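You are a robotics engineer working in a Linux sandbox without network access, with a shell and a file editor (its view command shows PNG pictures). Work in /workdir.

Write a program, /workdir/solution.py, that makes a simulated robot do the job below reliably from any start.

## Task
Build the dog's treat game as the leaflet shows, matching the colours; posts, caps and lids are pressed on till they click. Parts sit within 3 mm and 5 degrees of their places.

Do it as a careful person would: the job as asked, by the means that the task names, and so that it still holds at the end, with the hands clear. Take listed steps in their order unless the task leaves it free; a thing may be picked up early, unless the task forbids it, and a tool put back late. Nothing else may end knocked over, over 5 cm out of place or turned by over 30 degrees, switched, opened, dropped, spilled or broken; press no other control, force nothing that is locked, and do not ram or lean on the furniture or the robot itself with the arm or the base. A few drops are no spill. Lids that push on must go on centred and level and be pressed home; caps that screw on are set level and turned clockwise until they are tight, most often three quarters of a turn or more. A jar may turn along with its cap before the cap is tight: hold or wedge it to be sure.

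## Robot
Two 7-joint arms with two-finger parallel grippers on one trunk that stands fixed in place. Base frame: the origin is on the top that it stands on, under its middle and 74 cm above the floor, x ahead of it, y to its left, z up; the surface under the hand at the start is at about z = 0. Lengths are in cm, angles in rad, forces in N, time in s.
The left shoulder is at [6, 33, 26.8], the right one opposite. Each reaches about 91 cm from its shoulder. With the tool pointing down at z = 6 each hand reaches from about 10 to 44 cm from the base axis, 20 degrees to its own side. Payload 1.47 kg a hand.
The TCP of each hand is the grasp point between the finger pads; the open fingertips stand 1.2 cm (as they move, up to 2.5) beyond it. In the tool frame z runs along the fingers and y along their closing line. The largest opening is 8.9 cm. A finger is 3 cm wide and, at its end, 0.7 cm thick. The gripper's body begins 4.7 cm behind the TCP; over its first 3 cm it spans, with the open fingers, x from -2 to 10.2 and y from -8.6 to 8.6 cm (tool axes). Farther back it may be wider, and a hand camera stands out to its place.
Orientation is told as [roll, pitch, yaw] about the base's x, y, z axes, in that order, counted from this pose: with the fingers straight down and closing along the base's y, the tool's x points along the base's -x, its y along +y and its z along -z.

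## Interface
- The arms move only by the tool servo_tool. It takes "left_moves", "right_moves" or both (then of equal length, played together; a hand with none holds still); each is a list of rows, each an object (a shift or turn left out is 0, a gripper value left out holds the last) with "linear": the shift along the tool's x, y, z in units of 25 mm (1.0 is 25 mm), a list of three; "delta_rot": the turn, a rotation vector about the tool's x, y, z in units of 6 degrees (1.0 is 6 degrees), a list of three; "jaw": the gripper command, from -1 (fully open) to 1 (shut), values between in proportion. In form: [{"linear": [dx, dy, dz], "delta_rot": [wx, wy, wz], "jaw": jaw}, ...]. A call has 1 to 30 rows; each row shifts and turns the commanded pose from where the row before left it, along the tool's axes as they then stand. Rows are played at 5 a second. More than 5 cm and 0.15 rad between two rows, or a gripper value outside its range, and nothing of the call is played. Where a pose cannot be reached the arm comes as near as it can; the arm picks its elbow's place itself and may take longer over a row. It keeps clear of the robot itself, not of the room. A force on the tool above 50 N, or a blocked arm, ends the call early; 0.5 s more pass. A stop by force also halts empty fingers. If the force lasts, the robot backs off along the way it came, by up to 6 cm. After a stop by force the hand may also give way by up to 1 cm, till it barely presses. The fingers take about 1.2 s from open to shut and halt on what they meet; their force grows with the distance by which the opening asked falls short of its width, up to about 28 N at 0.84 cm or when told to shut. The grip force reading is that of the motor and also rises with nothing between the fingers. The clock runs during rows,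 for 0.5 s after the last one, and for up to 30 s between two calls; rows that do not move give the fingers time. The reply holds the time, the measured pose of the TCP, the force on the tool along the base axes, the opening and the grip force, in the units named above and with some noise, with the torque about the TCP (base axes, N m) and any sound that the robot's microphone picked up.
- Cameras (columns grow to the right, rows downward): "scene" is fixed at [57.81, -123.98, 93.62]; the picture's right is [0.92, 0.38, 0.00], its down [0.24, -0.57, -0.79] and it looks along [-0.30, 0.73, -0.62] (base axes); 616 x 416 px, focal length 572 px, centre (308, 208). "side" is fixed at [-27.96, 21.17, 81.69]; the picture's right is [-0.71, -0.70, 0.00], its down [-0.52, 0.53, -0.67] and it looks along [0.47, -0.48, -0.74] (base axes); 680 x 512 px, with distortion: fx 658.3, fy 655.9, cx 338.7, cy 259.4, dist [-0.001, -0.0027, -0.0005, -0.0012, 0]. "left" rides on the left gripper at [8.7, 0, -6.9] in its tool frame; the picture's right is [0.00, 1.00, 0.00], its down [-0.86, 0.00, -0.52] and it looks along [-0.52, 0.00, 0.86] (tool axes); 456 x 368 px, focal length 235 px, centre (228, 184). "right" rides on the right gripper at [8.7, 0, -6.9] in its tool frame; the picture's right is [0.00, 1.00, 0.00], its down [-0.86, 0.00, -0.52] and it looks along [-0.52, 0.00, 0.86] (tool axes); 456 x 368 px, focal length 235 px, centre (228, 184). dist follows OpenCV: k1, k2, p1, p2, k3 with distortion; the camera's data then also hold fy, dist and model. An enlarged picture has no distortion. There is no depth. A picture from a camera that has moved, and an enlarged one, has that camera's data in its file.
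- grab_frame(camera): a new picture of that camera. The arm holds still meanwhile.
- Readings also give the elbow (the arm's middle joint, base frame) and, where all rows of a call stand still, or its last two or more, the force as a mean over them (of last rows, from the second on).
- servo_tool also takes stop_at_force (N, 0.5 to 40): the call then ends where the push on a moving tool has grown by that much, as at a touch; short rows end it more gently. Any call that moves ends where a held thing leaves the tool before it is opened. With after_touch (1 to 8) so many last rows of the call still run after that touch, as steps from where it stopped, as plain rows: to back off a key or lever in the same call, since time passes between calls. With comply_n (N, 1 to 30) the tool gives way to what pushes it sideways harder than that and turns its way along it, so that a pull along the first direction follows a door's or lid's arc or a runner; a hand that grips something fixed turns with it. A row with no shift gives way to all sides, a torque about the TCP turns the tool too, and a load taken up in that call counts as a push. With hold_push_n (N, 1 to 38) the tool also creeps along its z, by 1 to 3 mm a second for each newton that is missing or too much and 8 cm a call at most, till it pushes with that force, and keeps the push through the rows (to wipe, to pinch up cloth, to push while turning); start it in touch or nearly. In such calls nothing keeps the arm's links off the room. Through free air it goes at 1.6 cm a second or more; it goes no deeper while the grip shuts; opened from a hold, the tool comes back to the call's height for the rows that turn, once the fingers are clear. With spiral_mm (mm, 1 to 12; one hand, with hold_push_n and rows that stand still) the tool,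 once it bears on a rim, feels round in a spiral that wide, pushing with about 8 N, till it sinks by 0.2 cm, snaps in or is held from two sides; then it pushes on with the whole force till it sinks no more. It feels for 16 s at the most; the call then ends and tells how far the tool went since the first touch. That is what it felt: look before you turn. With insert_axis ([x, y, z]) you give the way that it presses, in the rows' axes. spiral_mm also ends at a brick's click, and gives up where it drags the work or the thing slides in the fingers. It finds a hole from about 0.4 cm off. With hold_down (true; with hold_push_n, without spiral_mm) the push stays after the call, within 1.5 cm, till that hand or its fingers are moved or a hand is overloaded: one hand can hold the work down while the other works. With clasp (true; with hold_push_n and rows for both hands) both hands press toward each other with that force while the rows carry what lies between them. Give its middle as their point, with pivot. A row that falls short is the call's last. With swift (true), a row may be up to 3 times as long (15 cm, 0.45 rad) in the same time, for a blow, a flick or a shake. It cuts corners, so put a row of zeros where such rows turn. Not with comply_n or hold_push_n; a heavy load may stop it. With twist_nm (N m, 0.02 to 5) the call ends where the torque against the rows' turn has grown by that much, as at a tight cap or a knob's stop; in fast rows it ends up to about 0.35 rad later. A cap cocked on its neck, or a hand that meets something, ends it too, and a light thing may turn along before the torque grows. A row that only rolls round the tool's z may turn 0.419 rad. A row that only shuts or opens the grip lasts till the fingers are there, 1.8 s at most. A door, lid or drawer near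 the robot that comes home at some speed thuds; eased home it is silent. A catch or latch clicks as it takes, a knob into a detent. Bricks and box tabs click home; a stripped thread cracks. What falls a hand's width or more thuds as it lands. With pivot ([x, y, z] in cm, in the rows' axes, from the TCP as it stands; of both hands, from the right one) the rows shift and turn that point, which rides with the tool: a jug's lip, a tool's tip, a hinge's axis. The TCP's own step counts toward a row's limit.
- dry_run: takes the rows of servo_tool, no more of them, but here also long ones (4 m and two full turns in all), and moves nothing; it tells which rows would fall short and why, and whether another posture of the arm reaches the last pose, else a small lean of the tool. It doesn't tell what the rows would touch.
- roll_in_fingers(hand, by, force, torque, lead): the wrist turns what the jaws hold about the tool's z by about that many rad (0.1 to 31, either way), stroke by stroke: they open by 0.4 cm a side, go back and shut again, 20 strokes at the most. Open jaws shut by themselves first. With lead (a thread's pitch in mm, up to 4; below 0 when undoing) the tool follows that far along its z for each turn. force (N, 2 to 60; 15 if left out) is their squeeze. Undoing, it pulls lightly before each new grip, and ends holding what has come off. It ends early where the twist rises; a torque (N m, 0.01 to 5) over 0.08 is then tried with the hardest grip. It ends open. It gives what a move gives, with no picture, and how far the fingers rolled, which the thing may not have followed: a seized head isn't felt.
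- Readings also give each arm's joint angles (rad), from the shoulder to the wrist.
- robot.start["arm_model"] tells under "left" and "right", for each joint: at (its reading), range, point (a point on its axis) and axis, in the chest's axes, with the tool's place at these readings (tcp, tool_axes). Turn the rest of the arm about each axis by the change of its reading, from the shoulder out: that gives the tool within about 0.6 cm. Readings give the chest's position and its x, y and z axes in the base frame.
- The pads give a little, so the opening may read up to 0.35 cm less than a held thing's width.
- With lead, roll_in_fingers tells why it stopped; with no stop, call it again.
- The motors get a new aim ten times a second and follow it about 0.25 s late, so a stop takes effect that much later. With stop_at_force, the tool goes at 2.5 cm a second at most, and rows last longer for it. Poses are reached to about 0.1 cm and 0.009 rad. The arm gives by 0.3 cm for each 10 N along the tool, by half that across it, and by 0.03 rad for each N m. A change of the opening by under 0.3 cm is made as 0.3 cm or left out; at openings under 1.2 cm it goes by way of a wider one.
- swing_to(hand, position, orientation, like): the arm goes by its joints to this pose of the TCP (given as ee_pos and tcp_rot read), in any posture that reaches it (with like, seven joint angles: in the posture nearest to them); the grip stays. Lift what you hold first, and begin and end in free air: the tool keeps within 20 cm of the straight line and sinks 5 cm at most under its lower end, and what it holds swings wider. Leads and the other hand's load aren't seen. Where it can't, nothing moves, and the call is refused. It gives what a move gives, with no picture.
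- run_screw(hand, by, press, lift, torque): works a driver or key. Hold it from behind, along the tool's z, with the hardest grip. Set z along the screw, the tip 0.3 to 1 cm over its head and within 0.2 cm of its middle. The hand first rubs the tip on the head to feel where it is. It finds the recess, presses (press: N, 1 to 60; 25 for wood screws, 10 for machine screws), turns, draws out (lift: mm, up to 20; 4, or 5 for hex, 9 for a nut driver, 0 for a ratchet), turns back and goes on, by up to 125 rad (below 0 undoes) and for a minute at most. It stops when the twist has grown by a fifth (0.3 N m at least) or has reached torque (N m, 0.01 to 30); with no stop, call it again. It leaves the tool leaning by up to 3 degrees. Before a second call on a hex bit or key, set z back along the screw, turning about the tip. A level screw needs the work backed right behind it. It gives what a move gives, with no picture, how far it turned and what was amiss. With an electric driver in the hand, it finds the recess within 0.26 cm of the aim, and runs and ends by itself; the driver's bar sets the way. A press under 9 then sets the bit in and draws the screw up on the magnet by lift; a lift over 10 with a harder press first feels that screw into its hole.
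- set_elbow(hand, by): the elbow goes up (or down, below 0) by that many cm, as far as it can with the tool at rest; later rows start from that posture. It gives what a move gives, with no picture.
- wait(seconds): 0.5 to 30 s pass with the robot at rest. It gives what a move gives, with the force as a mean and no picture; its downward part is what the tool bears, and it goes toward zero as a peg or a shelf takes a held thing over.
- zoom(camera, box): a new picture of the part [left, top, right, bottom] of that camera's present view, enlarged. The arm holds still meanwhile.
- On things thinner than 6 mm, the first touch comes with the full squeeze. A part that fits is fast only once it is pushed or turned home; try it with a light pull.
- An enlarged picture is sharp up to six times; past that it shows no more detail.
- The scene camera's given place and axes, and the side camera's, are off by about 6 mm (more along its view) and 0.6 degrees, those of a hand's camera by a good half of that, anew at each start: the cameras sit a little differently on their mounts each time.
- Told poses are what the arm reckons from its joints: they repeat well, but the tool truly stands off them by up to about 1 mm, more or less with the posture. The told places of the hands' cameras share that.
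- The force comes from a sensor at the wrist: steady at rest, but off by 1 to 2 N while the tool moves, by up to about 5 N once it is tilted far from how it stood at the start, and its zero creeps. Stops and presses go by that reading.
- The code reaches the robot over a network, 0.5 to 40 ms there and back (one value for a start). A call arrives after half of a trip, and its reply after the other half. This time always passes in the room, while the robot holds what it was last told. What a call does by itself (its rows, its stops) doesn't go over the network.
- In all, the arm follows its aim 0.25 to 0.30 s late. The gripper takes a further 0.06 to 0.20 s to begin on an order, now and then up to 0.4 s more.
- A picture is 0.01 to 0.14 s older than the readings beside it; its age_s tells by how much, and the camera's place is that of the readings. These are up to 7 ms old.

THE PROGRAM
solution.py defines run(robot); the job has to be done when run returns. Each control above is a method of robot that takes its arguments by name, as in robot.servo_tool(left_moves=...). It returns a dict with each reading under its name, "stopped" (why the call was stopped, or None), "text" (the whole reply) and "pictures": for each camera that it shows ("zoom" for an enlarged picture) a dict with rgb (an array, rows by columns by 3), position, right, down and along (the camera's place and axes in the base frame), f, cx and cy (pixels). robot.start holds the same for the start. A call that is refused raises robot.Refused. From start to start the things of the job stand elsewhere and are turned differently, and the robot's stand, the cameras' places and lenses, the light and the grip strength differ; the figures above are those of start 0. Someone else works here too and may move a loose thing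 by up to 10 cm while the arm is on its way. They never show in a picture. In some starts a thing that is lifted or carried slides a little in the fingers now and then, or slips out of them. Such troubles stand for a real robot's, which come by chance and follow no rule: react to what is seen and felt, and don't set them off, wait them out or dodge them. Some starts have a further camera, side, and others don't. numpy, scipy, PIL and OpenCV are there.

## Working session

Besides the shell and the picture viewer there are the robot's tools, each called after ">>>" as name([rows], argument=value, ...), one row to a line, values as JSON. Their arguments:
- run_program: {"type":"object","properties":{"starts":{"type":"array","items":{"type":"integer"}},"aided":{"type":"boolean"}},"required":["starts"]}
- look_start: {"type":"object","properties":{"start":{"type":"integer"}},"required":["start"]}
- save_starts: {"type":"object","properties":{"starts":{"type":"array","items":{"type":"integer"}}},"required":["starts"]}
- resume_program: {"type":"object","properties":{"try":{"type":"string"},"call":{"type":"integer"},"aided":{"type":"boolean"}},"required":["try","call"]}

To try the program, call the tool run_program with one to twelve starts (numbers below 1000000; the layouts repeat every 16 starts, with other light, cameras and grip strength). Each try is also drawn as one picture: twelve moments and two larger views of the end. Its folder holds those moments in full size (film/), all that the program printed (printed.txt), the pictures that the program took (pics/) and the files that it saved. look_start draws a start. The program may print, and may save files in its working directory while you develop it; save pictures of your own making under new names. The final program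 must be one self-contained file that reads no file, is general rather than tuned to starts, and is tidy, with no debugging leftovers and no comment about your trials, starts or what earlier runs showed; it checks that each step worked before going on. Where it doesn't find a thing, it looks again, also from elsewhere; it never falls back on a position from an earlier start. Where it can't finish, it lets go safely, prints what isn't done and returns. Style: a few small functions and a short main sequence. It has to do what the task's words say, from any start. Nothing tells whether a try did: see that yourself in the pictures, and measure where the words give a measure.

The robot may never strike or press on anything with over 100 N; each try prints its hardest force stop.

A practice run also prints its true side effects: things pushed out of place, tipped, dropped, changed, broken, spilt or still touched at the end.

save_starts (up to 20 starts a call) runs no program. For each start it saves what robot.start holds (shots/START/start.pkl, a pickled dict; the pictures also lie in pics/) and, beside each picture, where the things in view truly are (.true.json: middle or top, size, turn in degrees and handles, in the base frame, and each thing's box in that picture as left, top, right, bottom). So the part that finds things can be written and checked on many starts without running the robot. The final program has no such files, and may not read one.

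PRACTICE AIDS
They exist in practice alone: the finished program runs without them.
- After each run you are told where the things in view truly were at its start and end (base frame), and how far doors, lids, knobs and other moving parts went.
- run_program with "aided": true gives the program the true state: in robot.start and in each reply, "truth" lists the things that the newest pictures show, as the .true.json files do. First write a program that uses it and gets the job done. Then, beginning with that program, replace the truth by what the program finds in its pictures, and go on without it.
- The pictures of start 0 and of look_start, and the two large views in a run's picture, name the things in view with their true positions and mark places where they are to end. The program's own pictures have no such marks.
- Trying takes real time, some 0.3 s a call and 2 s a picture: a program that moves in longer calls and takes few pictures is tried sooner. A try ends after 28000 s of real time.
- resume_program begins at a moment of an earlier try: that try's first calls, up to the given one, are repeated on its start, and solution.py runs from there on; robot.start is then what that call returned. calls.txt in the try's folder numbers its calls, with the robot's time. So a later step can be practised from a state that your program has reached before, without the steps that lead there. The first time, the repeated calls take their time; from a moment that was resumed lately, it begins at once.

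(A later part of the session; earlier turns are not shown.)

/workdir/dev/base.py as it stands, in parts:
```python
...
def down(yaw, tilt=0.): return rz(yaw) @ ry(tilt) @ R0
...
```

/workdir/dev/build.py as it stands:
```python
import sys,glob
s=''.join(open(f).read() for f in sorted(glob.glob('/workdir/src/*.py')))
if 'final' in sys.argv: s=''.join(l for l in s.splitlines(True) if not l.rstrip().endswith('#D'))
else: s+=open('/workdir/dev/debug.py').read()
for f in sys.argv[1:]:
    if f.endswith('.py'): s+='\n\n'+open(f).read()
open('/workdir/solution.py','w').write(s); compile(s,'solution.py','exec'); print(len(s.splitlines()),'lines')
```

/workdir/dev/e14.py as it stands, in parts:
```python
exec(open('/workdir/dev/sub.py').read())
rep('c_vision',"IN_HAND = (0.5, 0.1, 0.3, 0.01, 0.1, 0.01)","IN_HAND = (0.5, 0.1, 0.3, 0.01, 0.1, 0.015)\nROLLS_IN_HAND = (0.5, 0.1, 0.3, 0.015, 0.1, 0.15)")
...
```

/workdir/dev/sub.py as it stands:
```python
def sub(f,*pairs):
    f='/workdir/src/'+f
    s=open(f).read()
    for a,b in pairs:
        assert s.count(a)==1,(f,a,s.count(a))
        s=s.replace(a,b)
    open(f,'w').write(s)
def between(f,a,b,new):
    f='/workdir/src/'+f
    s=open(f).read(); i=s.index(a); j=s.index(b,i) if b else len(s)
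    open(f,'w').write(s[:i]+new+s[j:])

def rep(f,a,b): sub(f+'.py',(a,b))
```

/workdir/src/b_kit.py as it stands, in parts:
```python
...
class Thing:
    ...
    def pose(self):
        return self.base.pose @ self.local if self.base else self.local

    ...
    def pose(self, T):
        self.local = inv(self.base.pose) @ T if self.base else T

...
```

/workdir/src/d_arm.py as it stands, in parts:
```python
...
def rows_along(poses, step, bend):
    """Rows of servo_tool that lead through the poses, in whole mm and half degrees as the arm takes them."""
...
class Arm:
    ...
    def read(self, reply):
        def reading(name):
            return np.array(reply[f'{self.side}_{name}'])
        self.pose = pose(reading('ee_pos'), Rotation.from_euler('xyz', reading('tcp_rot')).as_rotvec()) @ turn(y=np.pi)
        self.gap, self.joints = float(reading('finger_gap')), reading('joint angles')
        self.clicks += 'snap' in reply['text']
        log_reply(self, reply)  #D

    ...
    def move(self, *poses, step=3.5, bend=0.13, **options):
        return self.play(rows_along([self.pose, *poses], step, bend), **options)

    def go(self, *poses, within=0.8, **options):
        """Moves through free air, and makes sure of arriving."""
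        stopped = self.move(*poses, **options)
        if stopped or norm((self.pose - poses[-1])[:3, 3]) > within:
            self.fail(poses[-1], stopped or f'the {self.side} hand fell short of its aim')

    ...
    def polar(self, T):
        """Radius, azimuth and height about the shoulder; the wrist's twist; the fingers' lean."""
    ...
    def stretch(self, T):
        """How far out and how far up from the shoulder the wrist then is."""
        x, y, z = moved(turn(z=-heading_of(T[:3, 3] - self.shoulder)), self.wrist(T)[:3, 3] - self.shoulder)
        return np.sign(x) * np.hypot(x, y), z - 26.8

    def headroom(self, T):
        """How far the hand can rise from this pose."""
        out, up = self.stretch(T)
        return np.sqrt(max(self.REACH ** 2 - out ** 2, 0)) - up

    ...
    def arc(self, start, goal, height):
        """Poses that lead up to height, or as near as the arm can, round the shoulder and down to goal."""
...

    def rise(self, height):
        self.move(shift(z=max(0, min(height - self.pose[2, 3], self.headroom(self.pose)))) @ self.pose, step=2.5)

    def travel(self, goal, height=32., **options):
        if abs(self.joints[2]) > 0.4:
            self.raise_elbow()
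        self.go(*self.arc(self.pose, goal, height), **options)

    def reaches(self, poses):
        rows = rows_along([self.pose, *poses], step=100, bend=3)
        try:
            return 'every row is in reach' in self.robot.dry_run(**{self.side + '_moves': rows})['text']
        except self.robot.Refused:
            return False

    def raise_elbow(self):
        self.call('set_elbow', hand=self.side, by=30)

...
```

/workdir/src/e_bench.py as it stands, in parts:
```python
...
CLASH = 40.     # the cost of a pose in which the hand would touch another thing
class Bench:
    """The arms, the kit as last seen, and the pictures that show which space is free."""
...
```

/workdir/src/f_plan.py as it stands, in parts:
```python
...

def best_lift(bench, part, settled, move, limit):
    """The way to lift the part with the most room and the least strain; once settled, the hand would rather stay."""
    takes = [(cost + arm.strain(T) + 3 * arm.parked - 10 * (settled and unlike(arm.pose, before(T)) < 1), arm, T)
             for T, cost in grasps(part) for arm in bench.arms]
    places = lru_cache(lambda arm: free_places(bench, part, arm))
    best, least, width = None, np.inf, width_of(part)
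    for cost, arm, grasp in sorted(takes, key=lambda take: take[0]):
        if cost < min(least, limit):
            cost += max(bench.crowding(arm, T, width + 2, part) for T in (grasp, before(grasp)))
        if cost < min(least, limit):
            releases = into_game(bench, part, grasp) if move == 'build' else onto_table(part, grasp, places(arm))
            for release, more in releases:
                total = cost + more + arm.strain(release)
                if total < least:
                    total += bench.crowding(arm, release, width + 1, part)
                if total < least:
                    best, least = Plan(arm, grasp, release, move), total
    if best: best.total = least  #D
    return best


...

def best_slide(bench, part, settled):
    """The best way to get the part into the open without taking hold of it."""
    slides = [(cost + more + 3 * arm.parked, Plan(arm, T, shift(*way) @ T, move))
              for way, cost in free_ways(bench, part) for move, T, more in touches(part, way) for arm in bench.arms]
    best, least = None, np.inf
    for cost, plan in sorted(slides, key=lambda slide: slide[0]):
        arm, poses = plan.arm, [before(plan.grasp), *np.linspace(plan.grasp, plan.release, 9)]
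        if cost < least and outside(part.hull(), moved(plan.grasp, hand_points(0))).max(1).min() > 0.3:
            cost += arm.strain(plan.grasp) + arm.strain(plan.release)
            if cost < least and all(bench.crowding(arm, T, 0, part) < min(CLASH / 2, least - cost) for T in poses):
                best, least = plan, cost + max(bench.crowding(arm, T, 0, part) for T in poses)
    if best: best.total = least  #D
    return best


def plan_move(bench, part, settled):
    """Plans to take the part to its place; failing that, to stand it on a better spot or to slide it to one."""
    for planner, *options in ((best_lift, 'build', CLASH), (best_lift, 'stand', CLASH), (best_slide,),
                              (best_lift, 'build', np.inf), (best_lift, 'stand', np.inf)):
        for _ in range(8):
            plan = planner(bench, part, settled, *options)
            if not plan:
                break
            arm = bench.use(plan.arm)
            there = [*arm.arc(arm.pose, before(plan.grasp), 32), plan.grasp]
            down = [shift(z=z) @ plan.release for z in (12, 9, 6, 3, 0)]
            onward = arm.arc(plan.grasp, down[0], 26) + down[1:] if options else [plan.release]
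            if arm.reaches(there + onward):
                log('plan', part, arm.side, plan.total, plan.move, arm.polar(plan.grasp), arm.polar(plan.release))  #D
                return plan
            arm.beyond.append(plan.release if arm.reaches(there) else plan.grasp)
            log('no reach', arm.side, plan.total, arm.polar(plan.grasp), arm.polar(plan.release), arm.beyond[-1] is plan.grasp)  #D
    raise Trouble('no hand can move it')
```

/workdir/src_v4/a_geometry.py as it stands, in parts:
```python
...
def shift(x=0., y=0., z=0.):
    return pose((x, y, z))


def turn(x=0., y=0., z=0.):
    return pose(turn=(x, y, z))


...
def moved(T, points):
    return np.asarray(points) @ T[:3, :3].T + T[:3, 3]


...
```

```bash
cd /workdir && grep -n -E "TROUBLE|^plan|slid|truth|!" runs/029_start77/log.txt | cut -c1-220 | head -60; echo; grep -n -E "TROUBLE|DROP" runs/024_start67/log.txt | cut -c1-150; cat dev/calls.py
```

```text
9:    truth treat tube [ 0.11 -4.07  2.89] 0 77
12:TROUBLE 1 t=439.9 yellow cap no hand can move it
20:    truth yellow post cap [0.06 0.28 0.41] 180 111
23:TROUBLE 2 t=463.7 yellow cap no hand can move it
31:    truth yellow post cap [-0.03 -0.24 -0.44] 180 180
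36:plan yellow cap left 35.86 drag [54.71 -1.24  7.68 -2.29  0.    0.  ] [47.12 -1.45  7.68 -2.09  0.    0.  ]
37:slid [-0.01 -0.04 -2.88]
45:    truth yellow post cap [-0.41  0.32 -0.04] 180 169
47:plan yellow cap right 39.04 stand [22.76  0.91  6.22  2.27 -0.52 -0.18] [49.    1.3   2.64  0.   -0.   -1.05]
60:plan yellow cap right 26.27 stand [22.63  0.9   6.04  2.25 -0.52 -0.17] [49.    1.3   2.64  0.   -0.   -1.05]
64:plan yellow cap right 12.14 stand [52.82  1.3   3.08 -0.01  0.    0.52] [49.    1.3   2.65  0.   -0.   -1.05]
73:plan yellow cap right 2.13 stand [52.83  1.3   2.99 -0.16  0.08  0.51] [49.    1.3   2.65  0.   -0.   -1.05]
76:   ! t=623.5 stopped in row 3 (right hand): the held thing left the tool; the commanded pose is now the measured one []
77:TROUBLE 3 t=623.5 yellow cap it slipped out of the fingers
85:    truth yellow post cap [-0.53  1.83 -0.93] 90 179
90:plan yellow cap right 32.30 stand [52.66  1.31  3.08 -1.36  0.51  0.11] [49.    1.3   2.64  1.3   1.01 -0.28]
95:plan yellow cap right 22.24 stand [52.68  1.31  3.06 -1.36  0.51  0.11] [49.    1.3   2.64  1.3   1.01 -0.28]
101:plan yellow cap right 28.74 stand [49.8   1.35  3.09 -1.89 -0.   -0.  ] [36.    1.3   3.09  1.84  0.    0.  ]
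106:plan yellow cap right 18.67 stand [49.84  1.35  3.07 -1.89 -0.   -0.  ] [36.    1.3   3.09  1.84  0.    0.  ]
109:   ! t=726.7 stopped in row 7 (right hand): the held thing left the tool; the commanded pose is now the measured one ['heard: thud']
110:TROUBLE 4 t=726.7 yellow cap it slipped out of the fingers
118:    truth yellow post cap [ 0.01 -0.35  0.43] 0 12
121:plan yellow cap left 9.81 build [12.41  0.1   3.48  0.15  0.17  0.32] [59.66 -1.16 14.82  2.71 -0.12 -0.27]
128:plan yellow cap left 0.16 build [12.28  0.16  2.81  0.05 -0.01  0.3 ] [59.71 -1.16 14.69  2.7  -0.13 -0.27]
138:   ! t=851.2 stopped in row 18 (left hand): the force on the tool changed by as much as was asked; the commanded pose now l ['heard: snap']

79:DROP yellow post 19 [39.02 -4.79 29.15]
80:TROUBLE 1 t=204.9 yellow post test drop
178:DROP tube 12 [19.1  12.53 26.59]
179:TROUBLE 2 t=444.8 tube test drop
193:TROUBLE 3 t=483.4 tube it is not where it was
261:TROUBLE 4 t=664.2 red cap the left hand fell short of its aim
329:DROP orange lid 13 [48.91 -4.53 25.18]
330:TROUBLE 5 t=822.7 orange lid test drop
418:DROP green cup 18 [42.58 -4.79 23.31]
419:TROUBLE 6 t=1056.6 green cup test drop
456:TROUBLE 7 t=1099.1 green cup no hand can move it
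477:TROUBLE 8 t=1160.6 green cup stopped in row 1 (right hand): the arm was blocked; the commanded pose is now the measured one
480:TROUBLE 9 t=1169.7 green cup stopped in row 4 (right hand): the arm was blocked (forearm on something outside); the commanded pose is now the meas
547:TROUBLE 10 t=1410.5 green cup it did not stand up
601:TROUBLE 11 t=1540.8 green cup the left hand fell short of its aim
641:DROP green cup 10 [19.27  0.7  23.24]
642:TROUBLE 12 t=1640.6 green cup test drop
711:DROP green cup 10 [28.61 -0.01 23.35]
712:TROUBLE 13 t=1827.5 green cup test drop
732:TROUBLE 14 t=1871.8 green cup stopped in row 8 (left hand): the force on the tool changed by as much as was asked; the commanded pose now lies on 
752:TROUBLE 15 t=1928.4 green cup stopped in row 8 (right hand): the force on the tool changed by as much as was asked; the commanded pose now lies on
772:TROUBLE 16 t=1984.0 green cup stopped in row 6 (right hand): the force on the tool changed by as much as was asked; the commanded pose now lies on
792:TROUBLE 17 t=2040.7 green cup stopped in row 8 (left hand): the force on the tool changed by as much as was asked; the commanded pose now lies on 
812:TROUBLE 18 t=2089.5 green cup stopped in row 7 (left hand): the force on the tool changed by as much as was asked; the commanded pose now lies on 
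832:TROUBLE 19 t=2146.8 green cup stopped in row 7 (right hand): the force on the tool changed by as much as was asked; the commanded pose now lies on
852:TROUBLE 20 t=2203.4 green cup stopped in row 6 (right hand): the force on the tool changed by as much as was asked; the commanded pose now lies on
import sys,re
for d in sys.argv[1:]:
    calls=[l.split() for l in open(d+'/calls.txt') if l[0].isdigit()]
    for n,t,w in re.findall(r'TROUBLE (\d+) t=([\d.]+) (.*)',open(d+'/log.txt').read()):
        if 'test drop' in w or 'slipped' in w: print(d[5:],n,t,w[:30],'call',[c[0] for c in calls if abs(float(c[1])-float(t))<0.06])
```

```bash
cd /workdir && awk -F'[= ]' '$2>1800 && $2<1852' runs/030_start74/moves.txt | cut -c1-260; sed -n 160,172p runs/030_start74/log.txt | cut -c1-200
```

```text
t=1812.0 right p=[16.28, -59.13, 45.13] F=[1.6, -0.2, -1.6] gap=0.0 q=[-0.353, -0.672, -0.454, 1.881, -0.293, 1.874, 0.393] el=[-8.5, -30.09, 52.71]  []
t=1812.8 left p=[33.18, 39.96, 44.97] F=[-0.1, 1.5, -1.1] gap=0.0 q=[0.07, -0.581, -0.187, 1.908, -0.105, 1.803, 0.136] el=[-5.67, 34.82, 54.09]  []
t=1820.2 left p=[16.44, -17.61, 14.83] F=[0.3, 1.4, -1.0] gap=0.0 q=[0.721, 0.117, 0.658, 2.274, -0.265, 0.494, 0.4] el=[9.6, 25.61, 55.41]  []
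t=1824.5 left p=[17.42, -19.92, 6.24] F=[0.5, 1.6, -1.0] gap=0.0 q=[0.881, 0.398, 0.456, 2.196, -0.625, 0.346, 0.663] el=[14.2, 19.4, 52.0]  []
t=1827.8 left p=[19.36, -24.86, 6.26] F=[0.3, 1.4, -0.9] gap=0.0 q=[0.913, 0.536, 0.443, 1.983, -0.614, 0.436, 0.616] el=[15.78, 16.59, 49.6] stopped in row 13 (left hand): the force on the tool changed by as much as was asked; the commanded pose now lies on t
t=1829.8 left p=[19.41, -24.8, 6.15] F=[0.3, 1.6, -0.9] gap=0.0 q=[0.913, 0.536, 0.442, 1.984, -0.616, 0.433, 0.618] el=[15.9, 16.6, 49.6]  []
t=1830.5 left p=[19.25, -24.49, 7.01] F=[0.6, 1.4, -1.0] gap=0.0 q=[0.899, 0.51, 0.459, 2.0, -0.599, 0.443, 0.606] el=[15.59, 17.19, 50.09]  []
t=1831.3 left p=[19.26, -24.5, 7.1] F=[0.3, 1.5, -1.1] gap=0.0 q=[0.899, 0.508, 0.461, 2.0, -0.597, 0.445, 0.604] el=[15.59, 17.19, 50.09]  []
t=1832.3 left p=[19.28, -24.52, 7.1] F=[0.4, 1.4, -1.0] gap=0.0 q=[1.056, 0.475, 0.293, 2.014, -0.433, 0.407, 0.494] el=[13.5, 16.71, 50.61]  []
t=1833.8 left p=[19.27, -24.51, 7.1] F=[0.5, 1.6, -1.0] gap=0.0 q=[1.056, 0.475, 0.295, 2.014, -0.435, 0.407, 0.494] el=[13.5, 16.71, 50.61]  []
t=1834.6 left p=[19.27, -24.51, 7.1] F=[0.4, 1.3, -1.0] gap=0.0 q=[1.056, 0.475, 0.295, 2.014, -0.435, 0.407, 0.494] el=[13.5, 16.71, 50.61]  []
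t=1835.7 left p=[19.27, -24.51, 7.1] F=[0.3, 1.3, -1.0] gap=0.0 q=[1.056, 0.475, 0.295, 2.014, -0.435, 0.407, 0.494] el=[13.5, 16.71, 50.61]  []
t=1836.7 left p=[19.27, -24.51, 7.1] F=[0.5, 1.2, -1.0] gap=0.0 q=[1.056, 0.475, 0.295, 2.014, -0.435, 0.407, 0.494] el=[13.5, 16.71, 50.61]  []
t=1838.9 left p=[27.42, -9.21, 5.55] F=[0.2, -1.0, 1.2] gap=0.0 q=[0.74, 0.227, 0.335, 2.424, -0.155, 0.288, 0.426] el=[13.3, 24.0, 54.18]  []
t=1840.9 left p=[27.42, -9.21, 5.55] F=[0.0, -0.5, 1.5] gap=0.0 q=[0.74, 0.227, 0.335, 2.424, -0.155, 0.288, 0.428] el=[13.3, 24.0, 54.18]  []
t=1841.8 left p=[27.09, -8.37, 9.38] F=[0.3, 1.1, -1.3] gap=0.0 q=[0.684, 0.098, 0.403, 2.44, -0.017, 0.401, 0.326] el=[10.59, 26.61, 55.49]  []
t=1844.3 left p=[27.1, -8.41, 30.97] F=[0.1, 1.3, -1.2] gap=0.0 q=[0.663, -0.232, 0.382, 2.091, 0.143, 1.059, 0.215] el=[3.2, 32.7, 56.39]  []
t=1845.2 left p=[27.08, -8.42, 30.92] F=[0.2, 1.2, -1.1] gap=0.0 q=[0.663, -0.23, 0.382, 2.093, 0.143, 1.059, 0.215] el=[3.3, 32.69, 56.39]  []
t=1845.9 left p=[27.08, -8.42, 30.92] F=[0.2, 1.2, -1.1] gap=0.0 q=[0.663, -0.23, 0.382, 2.093, 0.143, 1.059, 0.215] el=[3.19, 32.72, 56.41]  []
t=1848.7 left p=[21.44, -15.66, 35.92] F=[0.7, 1.6, -1.2] gap=0.0 q=[0.841, -0.262, 0.379, 2.091, 0.148, 0.831, -0.108] el=[2.58, 33.9, 56.41]  []
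t=1849.8 left p=[21.47, -15.65, 35.95] F=[0.8, 1.5, -1.2] gap=0.0 q=[0.841, -0.264, 0.377, 2.091, 0.148, 0.831, -0.108] el=[2.58, 33.9, 56.41]  []
   search green cup 0.32
orient green cup [0. 0. 0. 0.]
fit#22 t=1799.5 green cup 0.47 [ 19.59 -25.35   5.28] -62.34 [ 21.33 -24.34   6.4 ][-56.87 -29.5   58.43]
    truth green cup [-0.91  1.45  1.28] 102 119
error green cup [ 0.49 -0.42  0.42] [114.65  -7.77   1.24]
plan green cup left 80.95 push [54.2  -1.36  6.23  0.18  0.05 -0.3 ] [61.1  -1.34  6.23  0.16  0.05 -0.3 ]
slid [-0.69  1.6   0.03]
fit#23 t=1835.7 board 0.83 [ 24.38 -24.95   1.55] -77.14
TROUBLE 3 t=1838.9 green cup the left hand fell short of its aim
fit#24 t=1849.8 board 0.07 [ 28.47 -25.41   1.79] -71.96
   search board 0.54
fit#25 t=1849.8 board 0.92 [ 29.72 -14.75   1.45] -91.48
   search green cup 0.41
```

View /workdir/runs/030_start74/film.png

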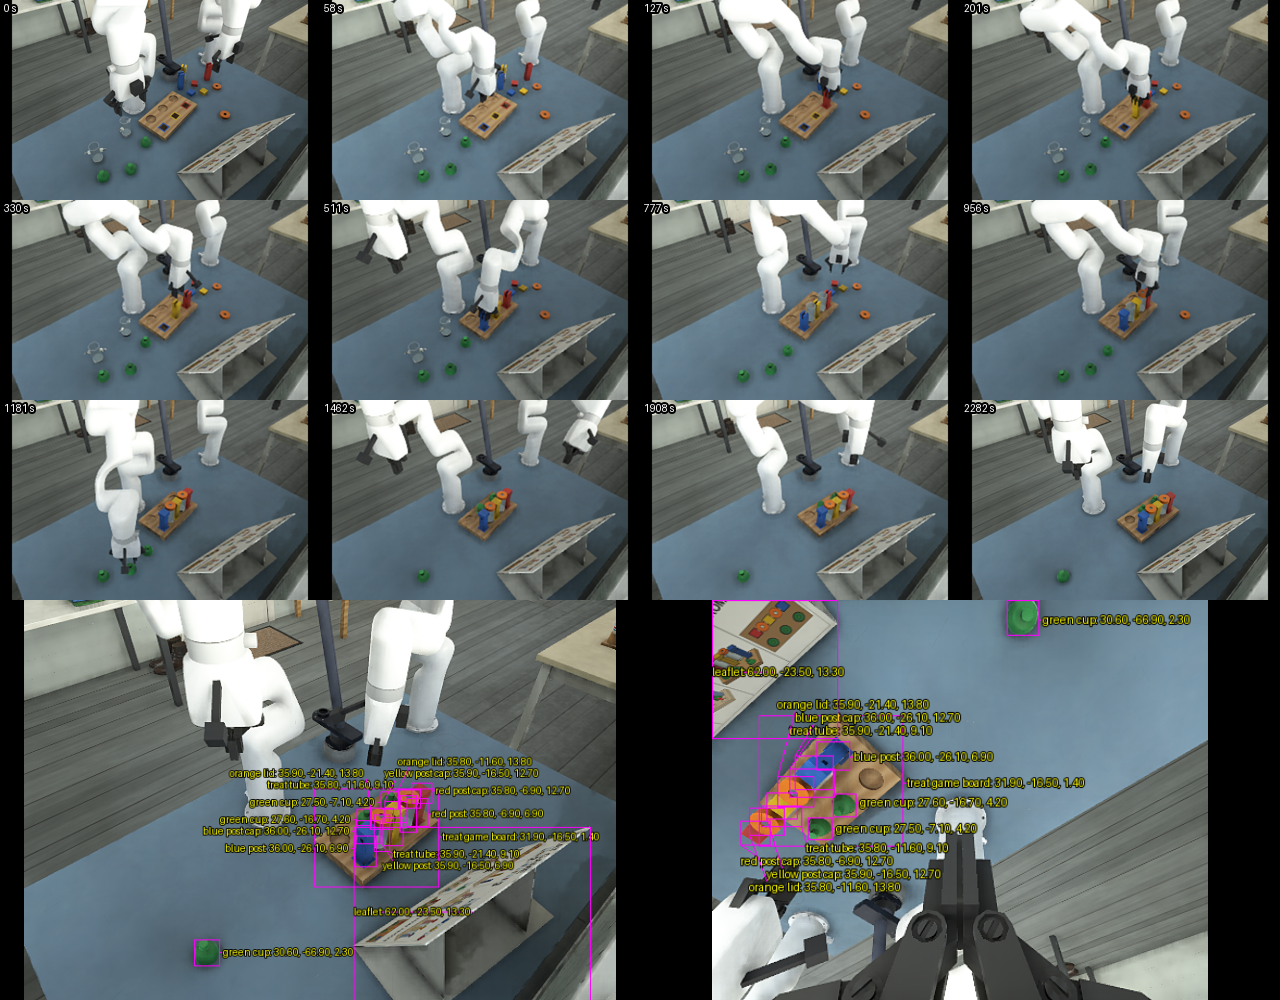

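```bash
cd /workdir && grep -n -E "^[0-9]+ +18(2[4-9]|3[0-3])" runs/030_start74/calls.txt | cut -c1-140; head -3 runs/030_start74/calls.txt | cut -c1-200
cat > dev/x6.py <<'EOF'
# practice only: asks why the hand does not rise
def run(robot):
    r=robot.wait(seconds=0.5); robot.start=dict(r,pictures={}); b=Bench(robot); a=b.arms[0]
    print(a.pose.round(2), a.headroom(a.pose), a.stretch(a.pose), a.polar(a.pose))
    inward=(a.shoulder-a.pose[:3,3])*(1,1,0); inward/=norm(inward)
    for name,poses in dict(back=[a.pose@shift(z=-4)],up=[shift(z=z)@a.pose for z in (2,5,10,20)],
            slant=[shift(*(inward*z*0.5+(0,0,z)))@a.pose for z in (2,5,10,20)]).items():
        print(name, robot.dry_run(left_moves=rows_along([a.pose,*poses],100,3))['text'][:600])
    r=robot.servo_tool(left_moves=rows_along([a.pose,shift(z=10)@a.pose],2.5,0.13)); print(r['text'])
EOF
python3 dev/build.py dev/x6.py
```

```text
1130:1130 1824.5 s servo_tool
1131:1131 1827.8 s servo_tool
1132:1132 1829.8 s wait
1133:1133 1830.5 s servo_tool
1134:1134 1831.3 s servo_tool
1135:1135 1832.3 s set_elbow
1136:1136 1833.8 s servo_tool
1 0.8 s servo_tool
2 2.8 s servo_tool
3 3.5 s servo_tool
1433 lines
```

>>> resume_program(try="030_start74", call=1132)

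```text
start 74: the program ran to its end; ended at 1808 s after 5 calls; force stops 0; side effects: hiding cup0 is still touched; picture: runs/033_start74/film.png
truly, at the start (base frame, cm): treat game board middle [23.7, -23.0, 1.4], turned -81.0 degrees; green cup middle [29.2, -43.3, 2.3], turned 101.0 degrees; green cup middle [35.5, -56.5, 2.3], turned 71.0 degrees; green cup middle [30.6, -66.9, 2.3], turned 81.0 degrees; treat tube middle [18.5, -46.7, 5.0], turned -70.0 degrees; treat tube middle [21.7, -64.3, 5.0], turned -118.0 degrees; red post middle [17.4, 15.8, 6.0], turned -114.0 degrees; red post cap middle [15.8, 6.2, 1.0], turned -51.0 degrees; yellow post middle [8.7, 2.8, 6.0], turned -57.0 degrees; yellow post cap middle [24.3, 4.5, 1.0], turned -85.0 degrees; blue post middle [12.5, -3.2, 6.0], turned -115.0 degrees; blue post cap middle [20.0, -1.6, 1.0], turned -84.0 degrees; orange lid middle [43.5, -0.8, 0.8], turned 98.0 degrees; orange lid middle [26.5, 14.3, 0.8], turned 107.0 degrees; leaflet middle [62.0, -23.5, 13.3], turned -98.0 degrees
truly, at the end (base frame, cm): treat game board middle [24.0, -24.0, 1.4], turned -79.0 degrees; green cup middle [20.4, -27.1, 4.1], turned -161.0 degrees; green cup middle [17.9, -15.2, 4.2], turned -98.0 degrees; green cup middle [30.6, -66.9, 2.3], turned 81.0 degrees; treat tube middle [28.8, -28.0, 9.1], turned 101.0 degrees; treat tube middle [27.1, -18.6, 9.1], turned 101.0 degrees; red post middle [26.1, -13.8, 6.9], turned -79.0 degrees; red post cap middle [26.1, -13.8, 12.7], turned -79.0 degrees; yellow post middle [27.9, -23.2, 6.9], turned 100.0 degrees; yellow post cap middle [27.9, -23.2, 12.7], turned -80.0 degrees; blue post middle [29.7, -32.6, 6.9], turned 100.0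 degrees; blue post cap middle [29.7, -32.6, 12.7], turned 100.0 degrees; orange lid middle [28.8, -28.0, 13.8], turned 21.0 degrees; orange lid middle [27.1, -18.6, 13.8], turned 147.0 degrees; leaflet middle [62.0, -23.5, 13.3], turned -98.0 degrees
[[  0.36  -0.93   0.11  18.76]
 [ -0.89  -0.37  -0.27 -23.73]
 [  0.29   0.    -0.96   6.25]
 [  0.     0.     0.     1.  ]] 45.21802610268023 (np.float64(43.69905274547592), np.float64(0.8541215480220714)) [58.15 -1.35  6.25  0.16  0.05 -0.3 ]
back every row is in reach
up left hand would fall short: row 2, 3, 4 (row 2: the arm would meet the other arm; short by 2.9 cm and 0.0 rad; another posture of the arm reaches the last pose)
slant every row is in reach
time_s: 1808.3
left_ee_pos: [18.81, -23.75, 8.34]
left_tcp_rot: [0.002, 0.299, 1.955]
left_force: [-0.1, 1.1, -1.3]
left_moment: [-0.23, -0.01, -0.03]
left_finger_gap: 0.0
left_grasp_force: 21.0
left_joint angles: [0.88, 0.459, 0.483, 2.037, -0.564, 0.45, 0.583]
left_elbow: [15.09, 18.18, 51.01]
left hand out of reach, approached as far as the arm can: row 2 (row 2: the arm would meet the other arm; short by 1.9 cm and 0.0 rad)
right_ee_pos: [16.15, -58.89, 45.04]
right_tcp_rot: [0.0, 0.002, 1.949]
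right_force: [1.6, -0.3, -1.4]
right_moment: [0.05, 0.25, -0.01]
right_finger_gap: 0.0
right_grasp_force: 21.8
right_joint angles: [-0.258, -0.719, -0.487, 1.888, -0.332, 1.89, 0.445]
right_elbow: [-9.89, -31.3, 51.91]
left joints allow a turn about the tool's z of: [0.698, 0.0]
chest position: [-0.0, 0.01, 26.8]
chest axes: [[1.0, 0.0, 0.0], [0.0, 1.0, 0.0], [0.0, 0.0, 1.0]]
```

```bash
cd /workdir && cp -r src src_v5 && cat > dev/e15.py <<'EOF'
exec(open('/workdir/dev/sub.py').read())
rep('d_arm', '''    def rise(self, height):
        self.move(shift(z=max(0, min(height - self.pose[2, 3], self.headroom(self.pose)))) @ self.pose, step=2.5)

    def travel(self, goal, height=32., **options):
        if abs(self.joints[2]) > 0.4:
            self.raise_elbow()
''', '''    def rise(self, height):
        """Lifts the hand to that height, or as near as it reaches; slantwise if the other arm is in the way."""
        def missing(height):
            return min(height - self.pose[2, 3], self.headroom(self.pose))

        if missing(height) > 0.5:
            self.move(shift(z=missing(height)) @ self.pose)
        if missing(min(height, 26)) > 2:
            way = moved(turn(z=self.polar(self.pose)[1]), (-0.5, 0, 1)) * missing(height)
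            self.go(shift(*way) @ self.pose, within=2, stop_at_force=6)

    def travel(self, goal, height=32., **options):
        if abs(self.joints[2]) > 0.4:
            self.raise_elbow()
        self.rise(height)
''')
rep('f_plan', "def best_slide(bench, part, settled):", "def best_slide(bench, part):")
rep('f_plan', '''def best_lift(bench, part, settled, move, limit):''', '''def best_lift(bench, part, move, limit, settled):''')
rep('f_plan', '''    for planner, *options in ((best_lift, 'build', CLASH), (best_lift, 'stand', CLASH), (best_slide,),
                              (best_lift, 'build', np.inf), (best_lift, 'stand', np.inf)):
        for _ in range(8):
            plan = planner(bench, part, settled, *options)
''', '''    for move, limit in (('build', CLASH), ('stand', CLASH), ('slide', CLASH), ('build', np.inf), ('stand', np.inf)):
        for _ in range(8):
            plan = best_slide(bench, part) if move == 'slide' else best_lift(bench, part, move, limit, settled)
''')
rep('f_plan', '''            onward = arm.arc(plan.grasp, down[0], 26) + down[1:] if options else [plan.release]
''', '''            onward = down[::-1] if move == 'slide' else arm.arc(plan.grasp, down[0], 26) + down[1:]
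''')
EOF
python3 dev/e15.py && python3 dev/build.py && grep -n "def rise" -A 20 src/d_arm.py
```

```text
1430 lines
148:    def rise(self, height):
149-        """Lifts the hand to that height, or as near as it reaches; slantwise if the other arm is in the way."""
150-        def missing(height):
151-            return min(height - self.pose[2, 3], self.headroom(self.pose))
152-
153-        if missing(height) > 0.5:
154-            self.move(shift(z=missing(height)) @ self.pose)
155-        if missing(min(height, 26)) > 2:
156-            way = moved(turn(z=self.polar(self.pose)[1]), (-0.5, 0, 1)) * missing(height)
157-            self.go(shift(*way) @ self.pose, within=2, stop_at_force=6)
158-
159-    def travel(self, goal, height=32., **options):
160-        if abs(self.joints[2]) > 0.4:
161-            self.raise_elbow()
162-        self.rise(height)
163-        self.go(*self.arc(self.pose, goal, height), **options)
164-
165-    def reaches(self, poses):
166-        rows = rows_along([self.pose, *poses], step=100, bend=3)
167-        try:
168-            return 'every row is in reach' in self.robot.dry_run(**{self.side + '_moves': rows})['text']
```

>>> run_program(starts=[80,81,83,85,87,89,91,95])

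```text
start 80: the program ran to its end; ended at 969 s after 666 calls; force stops 0; side effects: none; picture: runs/034_start80/film.png
truly, at the start (base frame, cm): treat game board middle [27.2, -27.0, 1.4], turned -91.0 degrees; green cup middle [33.1, -47.0, 2.3], turned 82.0 degrees; green cup middle [32.3, -54.8, 2.3], turned 71.0 degrees; green cup middle [23.0, -58.8, 2.3], turned 129.0 degrees; treat tube middle [22.1, -48.7, 5.0], turned -74.0 degrees; treat tube middle [8.7, -62.0, 5.0], turned -79.0 degrees; red post middle [11.9, 0.7, 6.0], turned -62.0 degrees; red post cap middle [26.6, 15.2, 1.0], turned -108.0 degrees; yellow post middle [22.6, 8.8, 6.0], turned -110.0 degrees; yellow post cap middle [21.0, 0.0, 1.0], turned -88.0 degrees; blue post middle [15.1, -4.7, 6.0], turned -101.0 degrees; blue post cap middle [40.0, -9.6, 1.0], turned -117.0 degrees; orange lid middle [30.3, -7.6, 0.8], turned 99.0 degrees; orange lid middle [45.2, -0.3, 0.8], turned 118.0 degrees; leaflet middle [61.7, -22.0, 13.3], turned -88.0 degrees
truly, at the end (base frame, cm): treat game board middle [27.4, -26.9, 1.4], turned -90.0 degrees; green cup middle [23.1, -17.2, 4.2], turned -120.0 degrees; green cup middle [23.1, -26.7, 4.2], turned -131.0 degrees; green cup middle [23.0, -36.6, 4.2], turned 94.0 degrees; treat tube middle [31.4, -22.2, 9.1], turned 90.0 degrees; treat tube middle [31.4, -31.7, 9.1], turned 90.0 degrees; red post middle [31.5, -17.4, 6.9], turned -90.0 degrees; red post cap middle [31.5, -17.4, 12.7], turned -90.0 degrees; yellow post middle [31.4, -26.9, 6.9], turned -91.0 degrees; yellow post cap middle [31.4, -26.9, 12.7], turned -91.0 degrees; blue post middle [31.3, -36.5, 6.9], turned -91.0 degrees; blue post cap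 middle [31.3, -36.5, 12.7], turned 89.0 degrees; orange lid middle [31.4, -31.7, 13.8], turned 84.0 degrees; orange lid middle [31.5, -22.2, 13.8], turned 165.0 degrees
red cap: it is not where it was
orange lid: it slipped out of the fingers
green cup: stopped in row 3 (right hand): the force on the tool changed by as much as was asked; the commanded pose now lies on the row's line, as far along as the tool got
The game is built.

start 81: the program ran to its end; ended at 738 s after 506 calls; force stops 0; side effects: hiding cup1 is still touched; picture: runs/034_start81/film.png
truly, at the start (base frame, cm): treat game board middle [30.5, -23.7, 1.4], turned -73.0 degrees; green cup middle [28.2, -47.1, 2.3], turned 91.0 degrees; green cup middle [41.0, -48.0, 2.3], turned 95.0 degrees; green cup middle [41.3, -65.7, 2.3], turned 118.0 degrees; treat tube middle [15.3, -50.3, 5.0], turned -53.0 degrees; treat tube middle [15.8, -61.8, 5.0], turned -63.0 degrees; red post middle [9.2, 11.3, 6.0], turned -66.0 degrees; red post cap middle [25.6, 14.7, 1.0], turned -115.0 degrees; yellow post middle [22.2, 8.5, 6.0], turned -125.0 degrees; yellow post cap middle [29.5, 4.0, 1.0], turned -86.0 degrees; blue post middle [22.5, 2.6, 6.0], turned -61.0 degrees; blue post cap middle [28.0, -3.0, 1.0], turned -90.0 degrees; orange lid middle [43.2, -1.9, 0.8], turned 94.0 degrees; orange lid middle [32.9, 12.1, 0.8], turned 86.0 degrees; leaflet middle [56.4, -38.9, 13.3], turned -91.0 degrees
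truly, at the end (base frame, cm): treat game board middle [30.5, -23.6, 1.4], turned -73.0 degrees; green cup middle [28.2, -47.1, 2.3], turned 91.0 degrees; green cup middle [16.3, -58.8, 41.5], turned 86.0 degrees; green cup middle [41.3, -65.7, 2.3], turned 118.0 degrees; treat tube middle [35.7, -26.9, 9.1], turned -72.0 degrees; treat tube middle [32.9, -17.9, 9.1], turned 107.0 degrees; red post middle [31.4, -13.3, 6.9], turned -72.0 degrees; red post cap middle [31.4, -13.3, 12.7], turned -162.0 degrees; yellow post middle [34.3, -22.4, 6.9], turned -73.0 degrees; yellow post cap middle [34.3, -22.4, 12.7], turned -73.0 degrees; blue post middle [37.2, -31.6, 6.9], turned 107.0 degrees; blue post cap middle [37.2, -31.6, 12.7], turned 107.0 degrees; orange lid middle [33.0, -17.9, 13.8], turned 166.0 degrees; orange lid middle [35.8, -26.9, 13.8], turned -43.0 degrees
green cup: stopped in row 3 (right hand): the force on the tool changed by as much as was asked; the commanded pose now lies on the row's line, as far along as the tool got
green cup: it found no way there; nothing moved
green cup: it found no way there; nothing moved
green cup: it found no way there; nothing moved
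green cup: it found no way there; nothing moved
green cup: it found no way there; nothing moved
green cup: it found no way there; nothing moved
green cup: it found no way there; nothing moved
green cup: it found no way there; nothing moved
Not done: green cup, green cup, green cup

start 83: the program ran to its end; ended at 919 s after 613 calls; force stops 0; side effects: none; picture: runs/034_start83/film.png
truly, at the start (base frame, cm): treat game board middle [45.2, -0.8, 1.4], turned -178.0 degrees; green cup middle [22.8, -10.5, 2.3], turned 19.0 degrees; green cup middle [20.9, -0.6, 2.3], turned 19.0 degrees; green cup middle [5.1, 9.0, 2.3], turned -20.0 degrees; treat tube middle [22.2, 13.1, 5.0], turned 158.0 degrees; treat tube middle [12.1, 20.8, 5.0], turned 178.0 degrees; red post middle [69.6, 23.4, 6.0], turned -176.0 degrees; red post cap middle [71.7, 12.4, 1.0], turned -146.0 degrees; yellow post middle [79.2, 10.2, 6.0], turned 150.0 degrees; yellow post cap middle [79.0, 3.6, 1.0], turned 159.0 degrees; blue post middle [61.4, 17.6, 6.0], turned 154.0 degrees; blue post cap middle [65.3, 5.8, 1.0], turned 179.0 degrees; orange lid middle [69.0, -0.8, 0.8], turned -6.0 degrees; orange lid middle [79.7, -6.1, 0.8], turned -12.0 degrees; leaflet middle [55.3, -25.9, 13.3], turned -167.0 degrees
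truly, at the end (base frame, cm): treat game board middle [45.3, -0.9, 1.4], turned -178.0 degrees; green cup middle [35.6, 3.0, 4.2], turned 139.0 degrees; green cup middle [54.9, 3.7, 4.2], turned 141.0 degrees; green cup middle [45.3, 3.5, 4.2], turned -12.0 degrees; treat tube middle [50.3, -4.8, 9.1], turned -178.0 degrees; treat tube middle [40.7, -5.1, 9.1], turned 2.0 degrees; red post middle [55.1, -4.5, 6.9], turned -178.0 degrees; red post cap middle [55.1, -4.5, 12.7], turned -178.0 degrees; yellow post middle [45.5, -4.9, 6.9], turned -178.0 degrees; yellow post cap middle [45.5, -4.9, 12.7], turned -178.0 degrees; blue post middle [35.9, -5.2, 6.9], turned -178.0 degrees; blue post cap middle [35.9, -5.2, 12.7], turned -178.0 degrees; orange lid middle [40.7, -5.1, 13.8], turned 33.0 degrees; orange lid middle [50.3, -4.8, 13.8], turned 96.0 degrees
The game is built.

start 85: the program ran to its end; ended at 841 s after 583 calls; force stops 0; side effects: none; picture: runs/034_start85/film.png
truly, at the start (base frame, cm): treat game board middle [30.7, -23.3, 1.4], turned -89.0 degrees; green cup middle [39.6, -44.7, 2.3], turned 98.0 degrees; green cup middle [34.6, -53.0, 2.3], turned 56.0 degrees; green cup middle [40.6, -65.6, 2.3], turned 67.0 degrees; treat tube middle [17.8, -47.4, 5.0], turned -114.0 degrees; treat tube middle [19.7, -61.0, 5.0], turned -101.0 degrees; red post middle [12.6, 11.3, 6.0], turned -113.0 degrees; red post cap middle [20.8, 10.8, 1.0], turned -98.0 degrees; yellow post middle [12.6, -8.6, 6.0], turned -94.0 degrees; yellow post cap middle [27.0, 5.3, 1.0], turned -87.0 degrees; blue post middle [20.7, 0.9, 6.0], turned -84.0 degrees; blue post cap middle [26.1, -4.2, 1.0], turned -101.0 degrees; orange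 lid middle [33.3, -3.5, 0.8], turned 112.0 degrees; orange lid middle [29.7, 13.5, 0.8], turned 120.0 degrees; leaflet middle [59.9, -30.1, 13.3], turned -81.0 degrees
truly, at the end (base frame, cm): treat game board middle [30.9, -23.2, 1.4], turned -89.0 degrees; green cup middle [26.4, -13.6, 4.2], turned -86.0 degrees; green cup middle [26.6, -23.1, 4.2], turned -120.0 degrees; green cup middle [26.7, -32.9, 4.2], turned -29.0 degrees; treat tube middle [35.0, -28.1, 9.1], turned 91.0 degrees; treat tube middle [34.9, -18.5, 9.1], turned 91.0 degrees; red post middle [34.7, -13.5, 6.9], turned -89.0 degrees; red post cap middle [34.7, -13.5, 12.8], turned -89.0 degrees; yellow post middle [34.9, -23.1, 6.9], turned -89.0 degrees; yellow post cap middle [34.9, -23.1, 12.7], turned -89.0 degrees; blue post middle [35.0, -32.7, 6.9], turned 91.0 degrees; blue post cap middle [35.0, -32.7, 12.7], turned 91.0 degrees; orange lid middle [35.0, -28.1, 13.8], turned 115.0 degrees; orange lid middle [34.9, -18.5, 13.8], turned 147.0 degrees
blue cap: it is not where it was
The game is built.

start 87: the program ran to its end; ended at 823 s after 568 calls; force stops 0; side effects: none; picture: runs/034_start87/film.png
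truly, at the start (base frame, cm): treat game board middle [24.6, -23.3, 1.4], turned -103.0 degrees; green cup middle [33.8, -45.8, 2.3], turned 106.0 degrees; green cup middle [22.3, -47.2, 2.3], turned 97.0 degrees; green cup middle [39.9, -58.5, 2.3], turned 108.0 degrees; treat tube middle [14.1, -49.5, 5.0], turned -105.0 degrees; treat tube middle [21.9, -62.7, 5.0], turned -78.0 degrees; red post middle [12.3, 11.4, 6.0], turned -73.0 degrees; red post cap middle [23.7, 15.0, 1.0], turned -122.0 degrees; yellow post middle [11.7, 2.5, 6.0], turned -120.0 degrees; yellow post cap middle [41.4, -5.9, 1.0], turned -70.0 degrees; blue post middle [21.4, -2.9, 6.0], turned -90.0 degrees; blue post cap middle [29.1, -0.6, 1.0], turned -88.0 degrees; orange lid middle [43.2, 2.1, 0.8], turned 85.0 degrees; orange lid middle [33.4, 10.6, 0.8], turned 118.0 degrees; leaflet middle [59.7, -24.2, 13.3], turned -93.0 degrees
truly, at the end (base frame, cm): treat game board middle [24.6, -23.2, 1.4], turned -103.0 degrees; green cup middle [20.4, -22.1, 4.2], turned -112.0 degrees; green cup middle [18.1, -31.5, 4.2], turned -145.0 degrees; green cup middle [22.5, -12.8, 4.2], turned -89.0 degrees; treat tube middle [27.4, -28.9, 9.1], turned 77.0 degrees; treat tube middle [29.6, -19.5, 9.1], turned 77.0 degrees; red post middle [30.7, -14.8, 6.9], turned -103.0 degrees; red post cap middle [30.7, -14.8, 12.7], turned -104.0 degrees; yellow post middle [28.5, -24.1, 6.9], turned -104.0 degrees; yellow post cap middle [28.5, -24.1, 12.7], turned -14.0 degrees; blue post middle [26.3, -33.5, 6.9], turned -104.0 degrees; blue post cap middle [26.3, -33.5, 12.7], turned -104.0 degrees; orange lid middle [29.6, -19.5, 13.8], turned 107.0 degrees; orange lid middle [27.4, -28.9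, 13.8], turned 133.0 degrees
The game is built.

start 89: the program ran to its end; ended at 794 s after 545 calls; force stops 0; side effects: none; picture: runs/034_start89/film.png
truly, at the start (base frame, cm): treat game board middle [30.5, -23.7, 1.4], turned -65.0 degrees; green cup middle [35.3, -45.9, 2.3], turned 59.0 degrees; green cup middle [42.6, -54.3, 2.3], turned 79.0 degrees; green cup middle [40.4, -64.8, 2.3], turned 73.0 degrees; treat tube middle [20.0, -48.1, 5.0], turned -56.0 degrees; treat tube middle [21.4, -62.2, 5.0], turned -77.0 degrees; red post middle [9.9, 0.2, 6.0], turned -96.0 degrees; red post cap middle [19.6, 15.5, 1.0], turned -74.0 degrees; yellow post middle [11.4, 5.4, 6.0], turned -101.0 degrees; yellow post cap middle [22.1, 9.0, 1.0], turned -86.0 degrees; blue post middle [11.4, -11.7, 6.0], turned -68.0 degrees; blue post cap middle [15.6, -2.6, 1.0], turned -88.0 degrees; orange lid middle [37.4, -0.5, 0.8], turned 92.0 degrees; orange lid middle [46.2, 1.2, 0.8], turned 76.0 degrees; leaflet middle [62.1, -24.0, 13.3], turned -90.0 degrees
truly, at the end (base frame, cm): treat game board middle [30.6, -23.6, 1.4], turned -65.0 degrees; green cup middle [26.7, -25.4, 4.2], turned -52.0 degrees; green cup middle [22.6, -16.6, 4.2], turned -76.0 degrees; green cup middle [30.6, -34.3, 4.2], turned 17.0 degrees; treat tube middle [32.4, -17.7, 9.1], turned 115.0 degrees; treat tube middle [36.2, -26.2, 9.1], turned -65.0 degrees; red post middle [30.2, -13.2, 6.9], turned -65.0 degrees; red post cap middle [30.2, -13.2, 12.7], turned -65.0 degrees; yellow post middle [34.2, -22.0, 6.9], turned 115.0 degrees; yellow post cap middle [34.2, -22.0, 12.7], turned 115.0 degrees; blue post middle [38.2, -30.7, 6.9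], turned 115.0 degrees; blue post cap middle [38.2, -30.7, 12.7], turned 115.0 degrees; orange lid middle [32.4, -17.7, 13.8], turned 151.0 degrees; orange lid middle [36.2, -26.2, 13.8], turned -23.0 degrees
The game is built.

start 91: the program ran to its end; ended at 912 s after 617 calls; force stops 0; side effects: none; picture: runs/034_start91/film.png
truly, at the start (base frame, cm): treat game board middle [34.3, -27.8, 1.4], turned -108.0 degrees; green cup middle [34.6, -50.6, 2.3], turned 75.0 degrees; green cup middle [41.5, -59.5, 2.3], turned 76.0 degrees; green cup middle [32.6, -66.1, 2.3], turned 120.0 degrees; treat tube middle [15.4, -53.4, 5.0], turned -89.0 degrees; treat tube middle [24.2, -56.1, 5.0], turned -108.0 degrees; red post middle [16.9, 5.4, 6.0], turned -124.0 degrees; red post cap middle [27.2, 9.2, 1.0], turned -119.0 degrees; yellow post middle [12.2, -1.4, 6.0], turned -55.0 degrees; yellow post cap middle [34.5, 2.4, 1.0], turned -99.0 degrees; blue post middle [24.5, -4.9, 6.0], turned -54.0 degrees; blue post cap middle [31.9, -5.1, 1.0], turned -71.0 degrees; orange lid middle [42.9, -5.5, 0.8], turned 79.0 degrees; orange lid middle [52.2, 4.2, 0.8], turned 125.0 degrees; leaflet middle [62.4, -28.8, 13.3], turned -96.0 degrees
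truly, at the end (base frame, cm): treat game board middle [34.5, -27.8, 1.4], turned -108.0 degrees; green cup middle [30.3, -26.4, 4.2], turned -145.0 degrees; green cup middle [33.3, -17.3, 4.2], turned -140.0 degrees; green cup middle [27.6, -35.7, 4.2], turned 99.0 degrees; treat tube middle [36.8, -33.7, 9.1], turned 72.0 degrees; treat tube middle [39.7, -24.6, 9.1], turned 72.0 degrees; red post middle [41.2, -19.9, 6.9], turned -108.0 degrees; red post cap middle [41.2, -19.9, 12.7], turned -108.0 degrees; yellow post middle [38.3, -29.0, 6.9], turned -108.0 degrees; yellow post cap middle [38.3, -29.0, 12.7], turned -108.0 degrees; blue post middle [35.3, -38.2, 6.9], turned -108.0 degrees; blue post cap middle [35.3, -38.2, 12.7], turned -18.0 degrees; orange lid middle [36.8, -33.7, 13.8], turned 125.0 degrees; orange lid middle [39.8, -24.6, 13.8], turned 165.0 degrees
red post: it slipped out of the fingers
green cup: it slipped out of the fingers
The game is built.

start 95: the program ran to its end; ended at 996 s after 666 calls; force stops 0; side effects: none; picture: runs/034_start95/film.png
truly, at the start (base frame, cm): treat game board middle [29.7, -25.7, 1.4], turned -78.0 degrees; green cup middle [32.1, -47.4, 2.3], turned 110.0 degrees; green cup middle [31.1, -55.3, 2.3], turned 81.0 degrees; green cup middle [32.8, -65.3, 2.3], turned 114.0 degrees; treat tube middle [20.0, -50.1, 5.0], turned -108.0 degrees; treat tube middle [8.4, -62.7, 5.0], turned -126.0 degrees; red post middle [18.8, 14.9, 6.0], turned -56.0 degrees; red post cap middle [16.2, 4.5, 1.0], turned -98.0 degrees; yellow post middle [14.0, -8.1, 6.0], turned -114.0 degrees; yellow post cap middle [27.0, 7.1, 1.0], turned -86.0 degrees; blue post middle [22.3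, -5.2, 6.0], turned -111.0 degrees; blue post cap middle [26.6, 0.8, 1.0], turned -86.0 degrees; orange lid middle [43.2, -2.1, 0.8], turned 79.0 degrees; orange lid middle [33.2, 11.1, 0.8], turned 91.0 degrees; leaflet middle [54.2, -29.4, 13.3], turned -95.0 degrees
truly, at the end (base frame, cm): treat game board middle [29.7, -25.7, 1.4], turned -78.0 degrees; green cup middle [27.5, -36.1, 4.2], turned 2.0 degrees; green cup middle [25.6, -26.6, 4.2], turned -85.0 degrees; green cup middle [23.6, -17.2, 4.2], turned -41.0 degrees; treat tube middle [32.7, -20.4, 9.1], turned 102.0 degrees; treat tube middle [34.7, -29.5, 9.1], turned 102.0 degrees; red post middle [31.7, -15.5, 6.9], turned -78.0 degrees; red post cap middle [31.7, -15.5, 12.7], turned -78.0 degrees; yellow post middle [33.7, -24.9, 6.9], turned -78.0 degrees; yellow post cap middle [33.7, -24.9, 12.7], turned -78.0 degrees; blue post middle [35.6, -34.3, 6.9], turned 102.0 degrees; blue post cap middle [35.6, -34.3, 12.7], turned 102.0 degrees; orange lid middle [32.7, -20.4, 13.8], turned 156.0 degrees; orange lid middle [34.7, -29.5, 13.8], turned -51.0 degrees
tube: it slipped out of the fingers
The game is built.
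```

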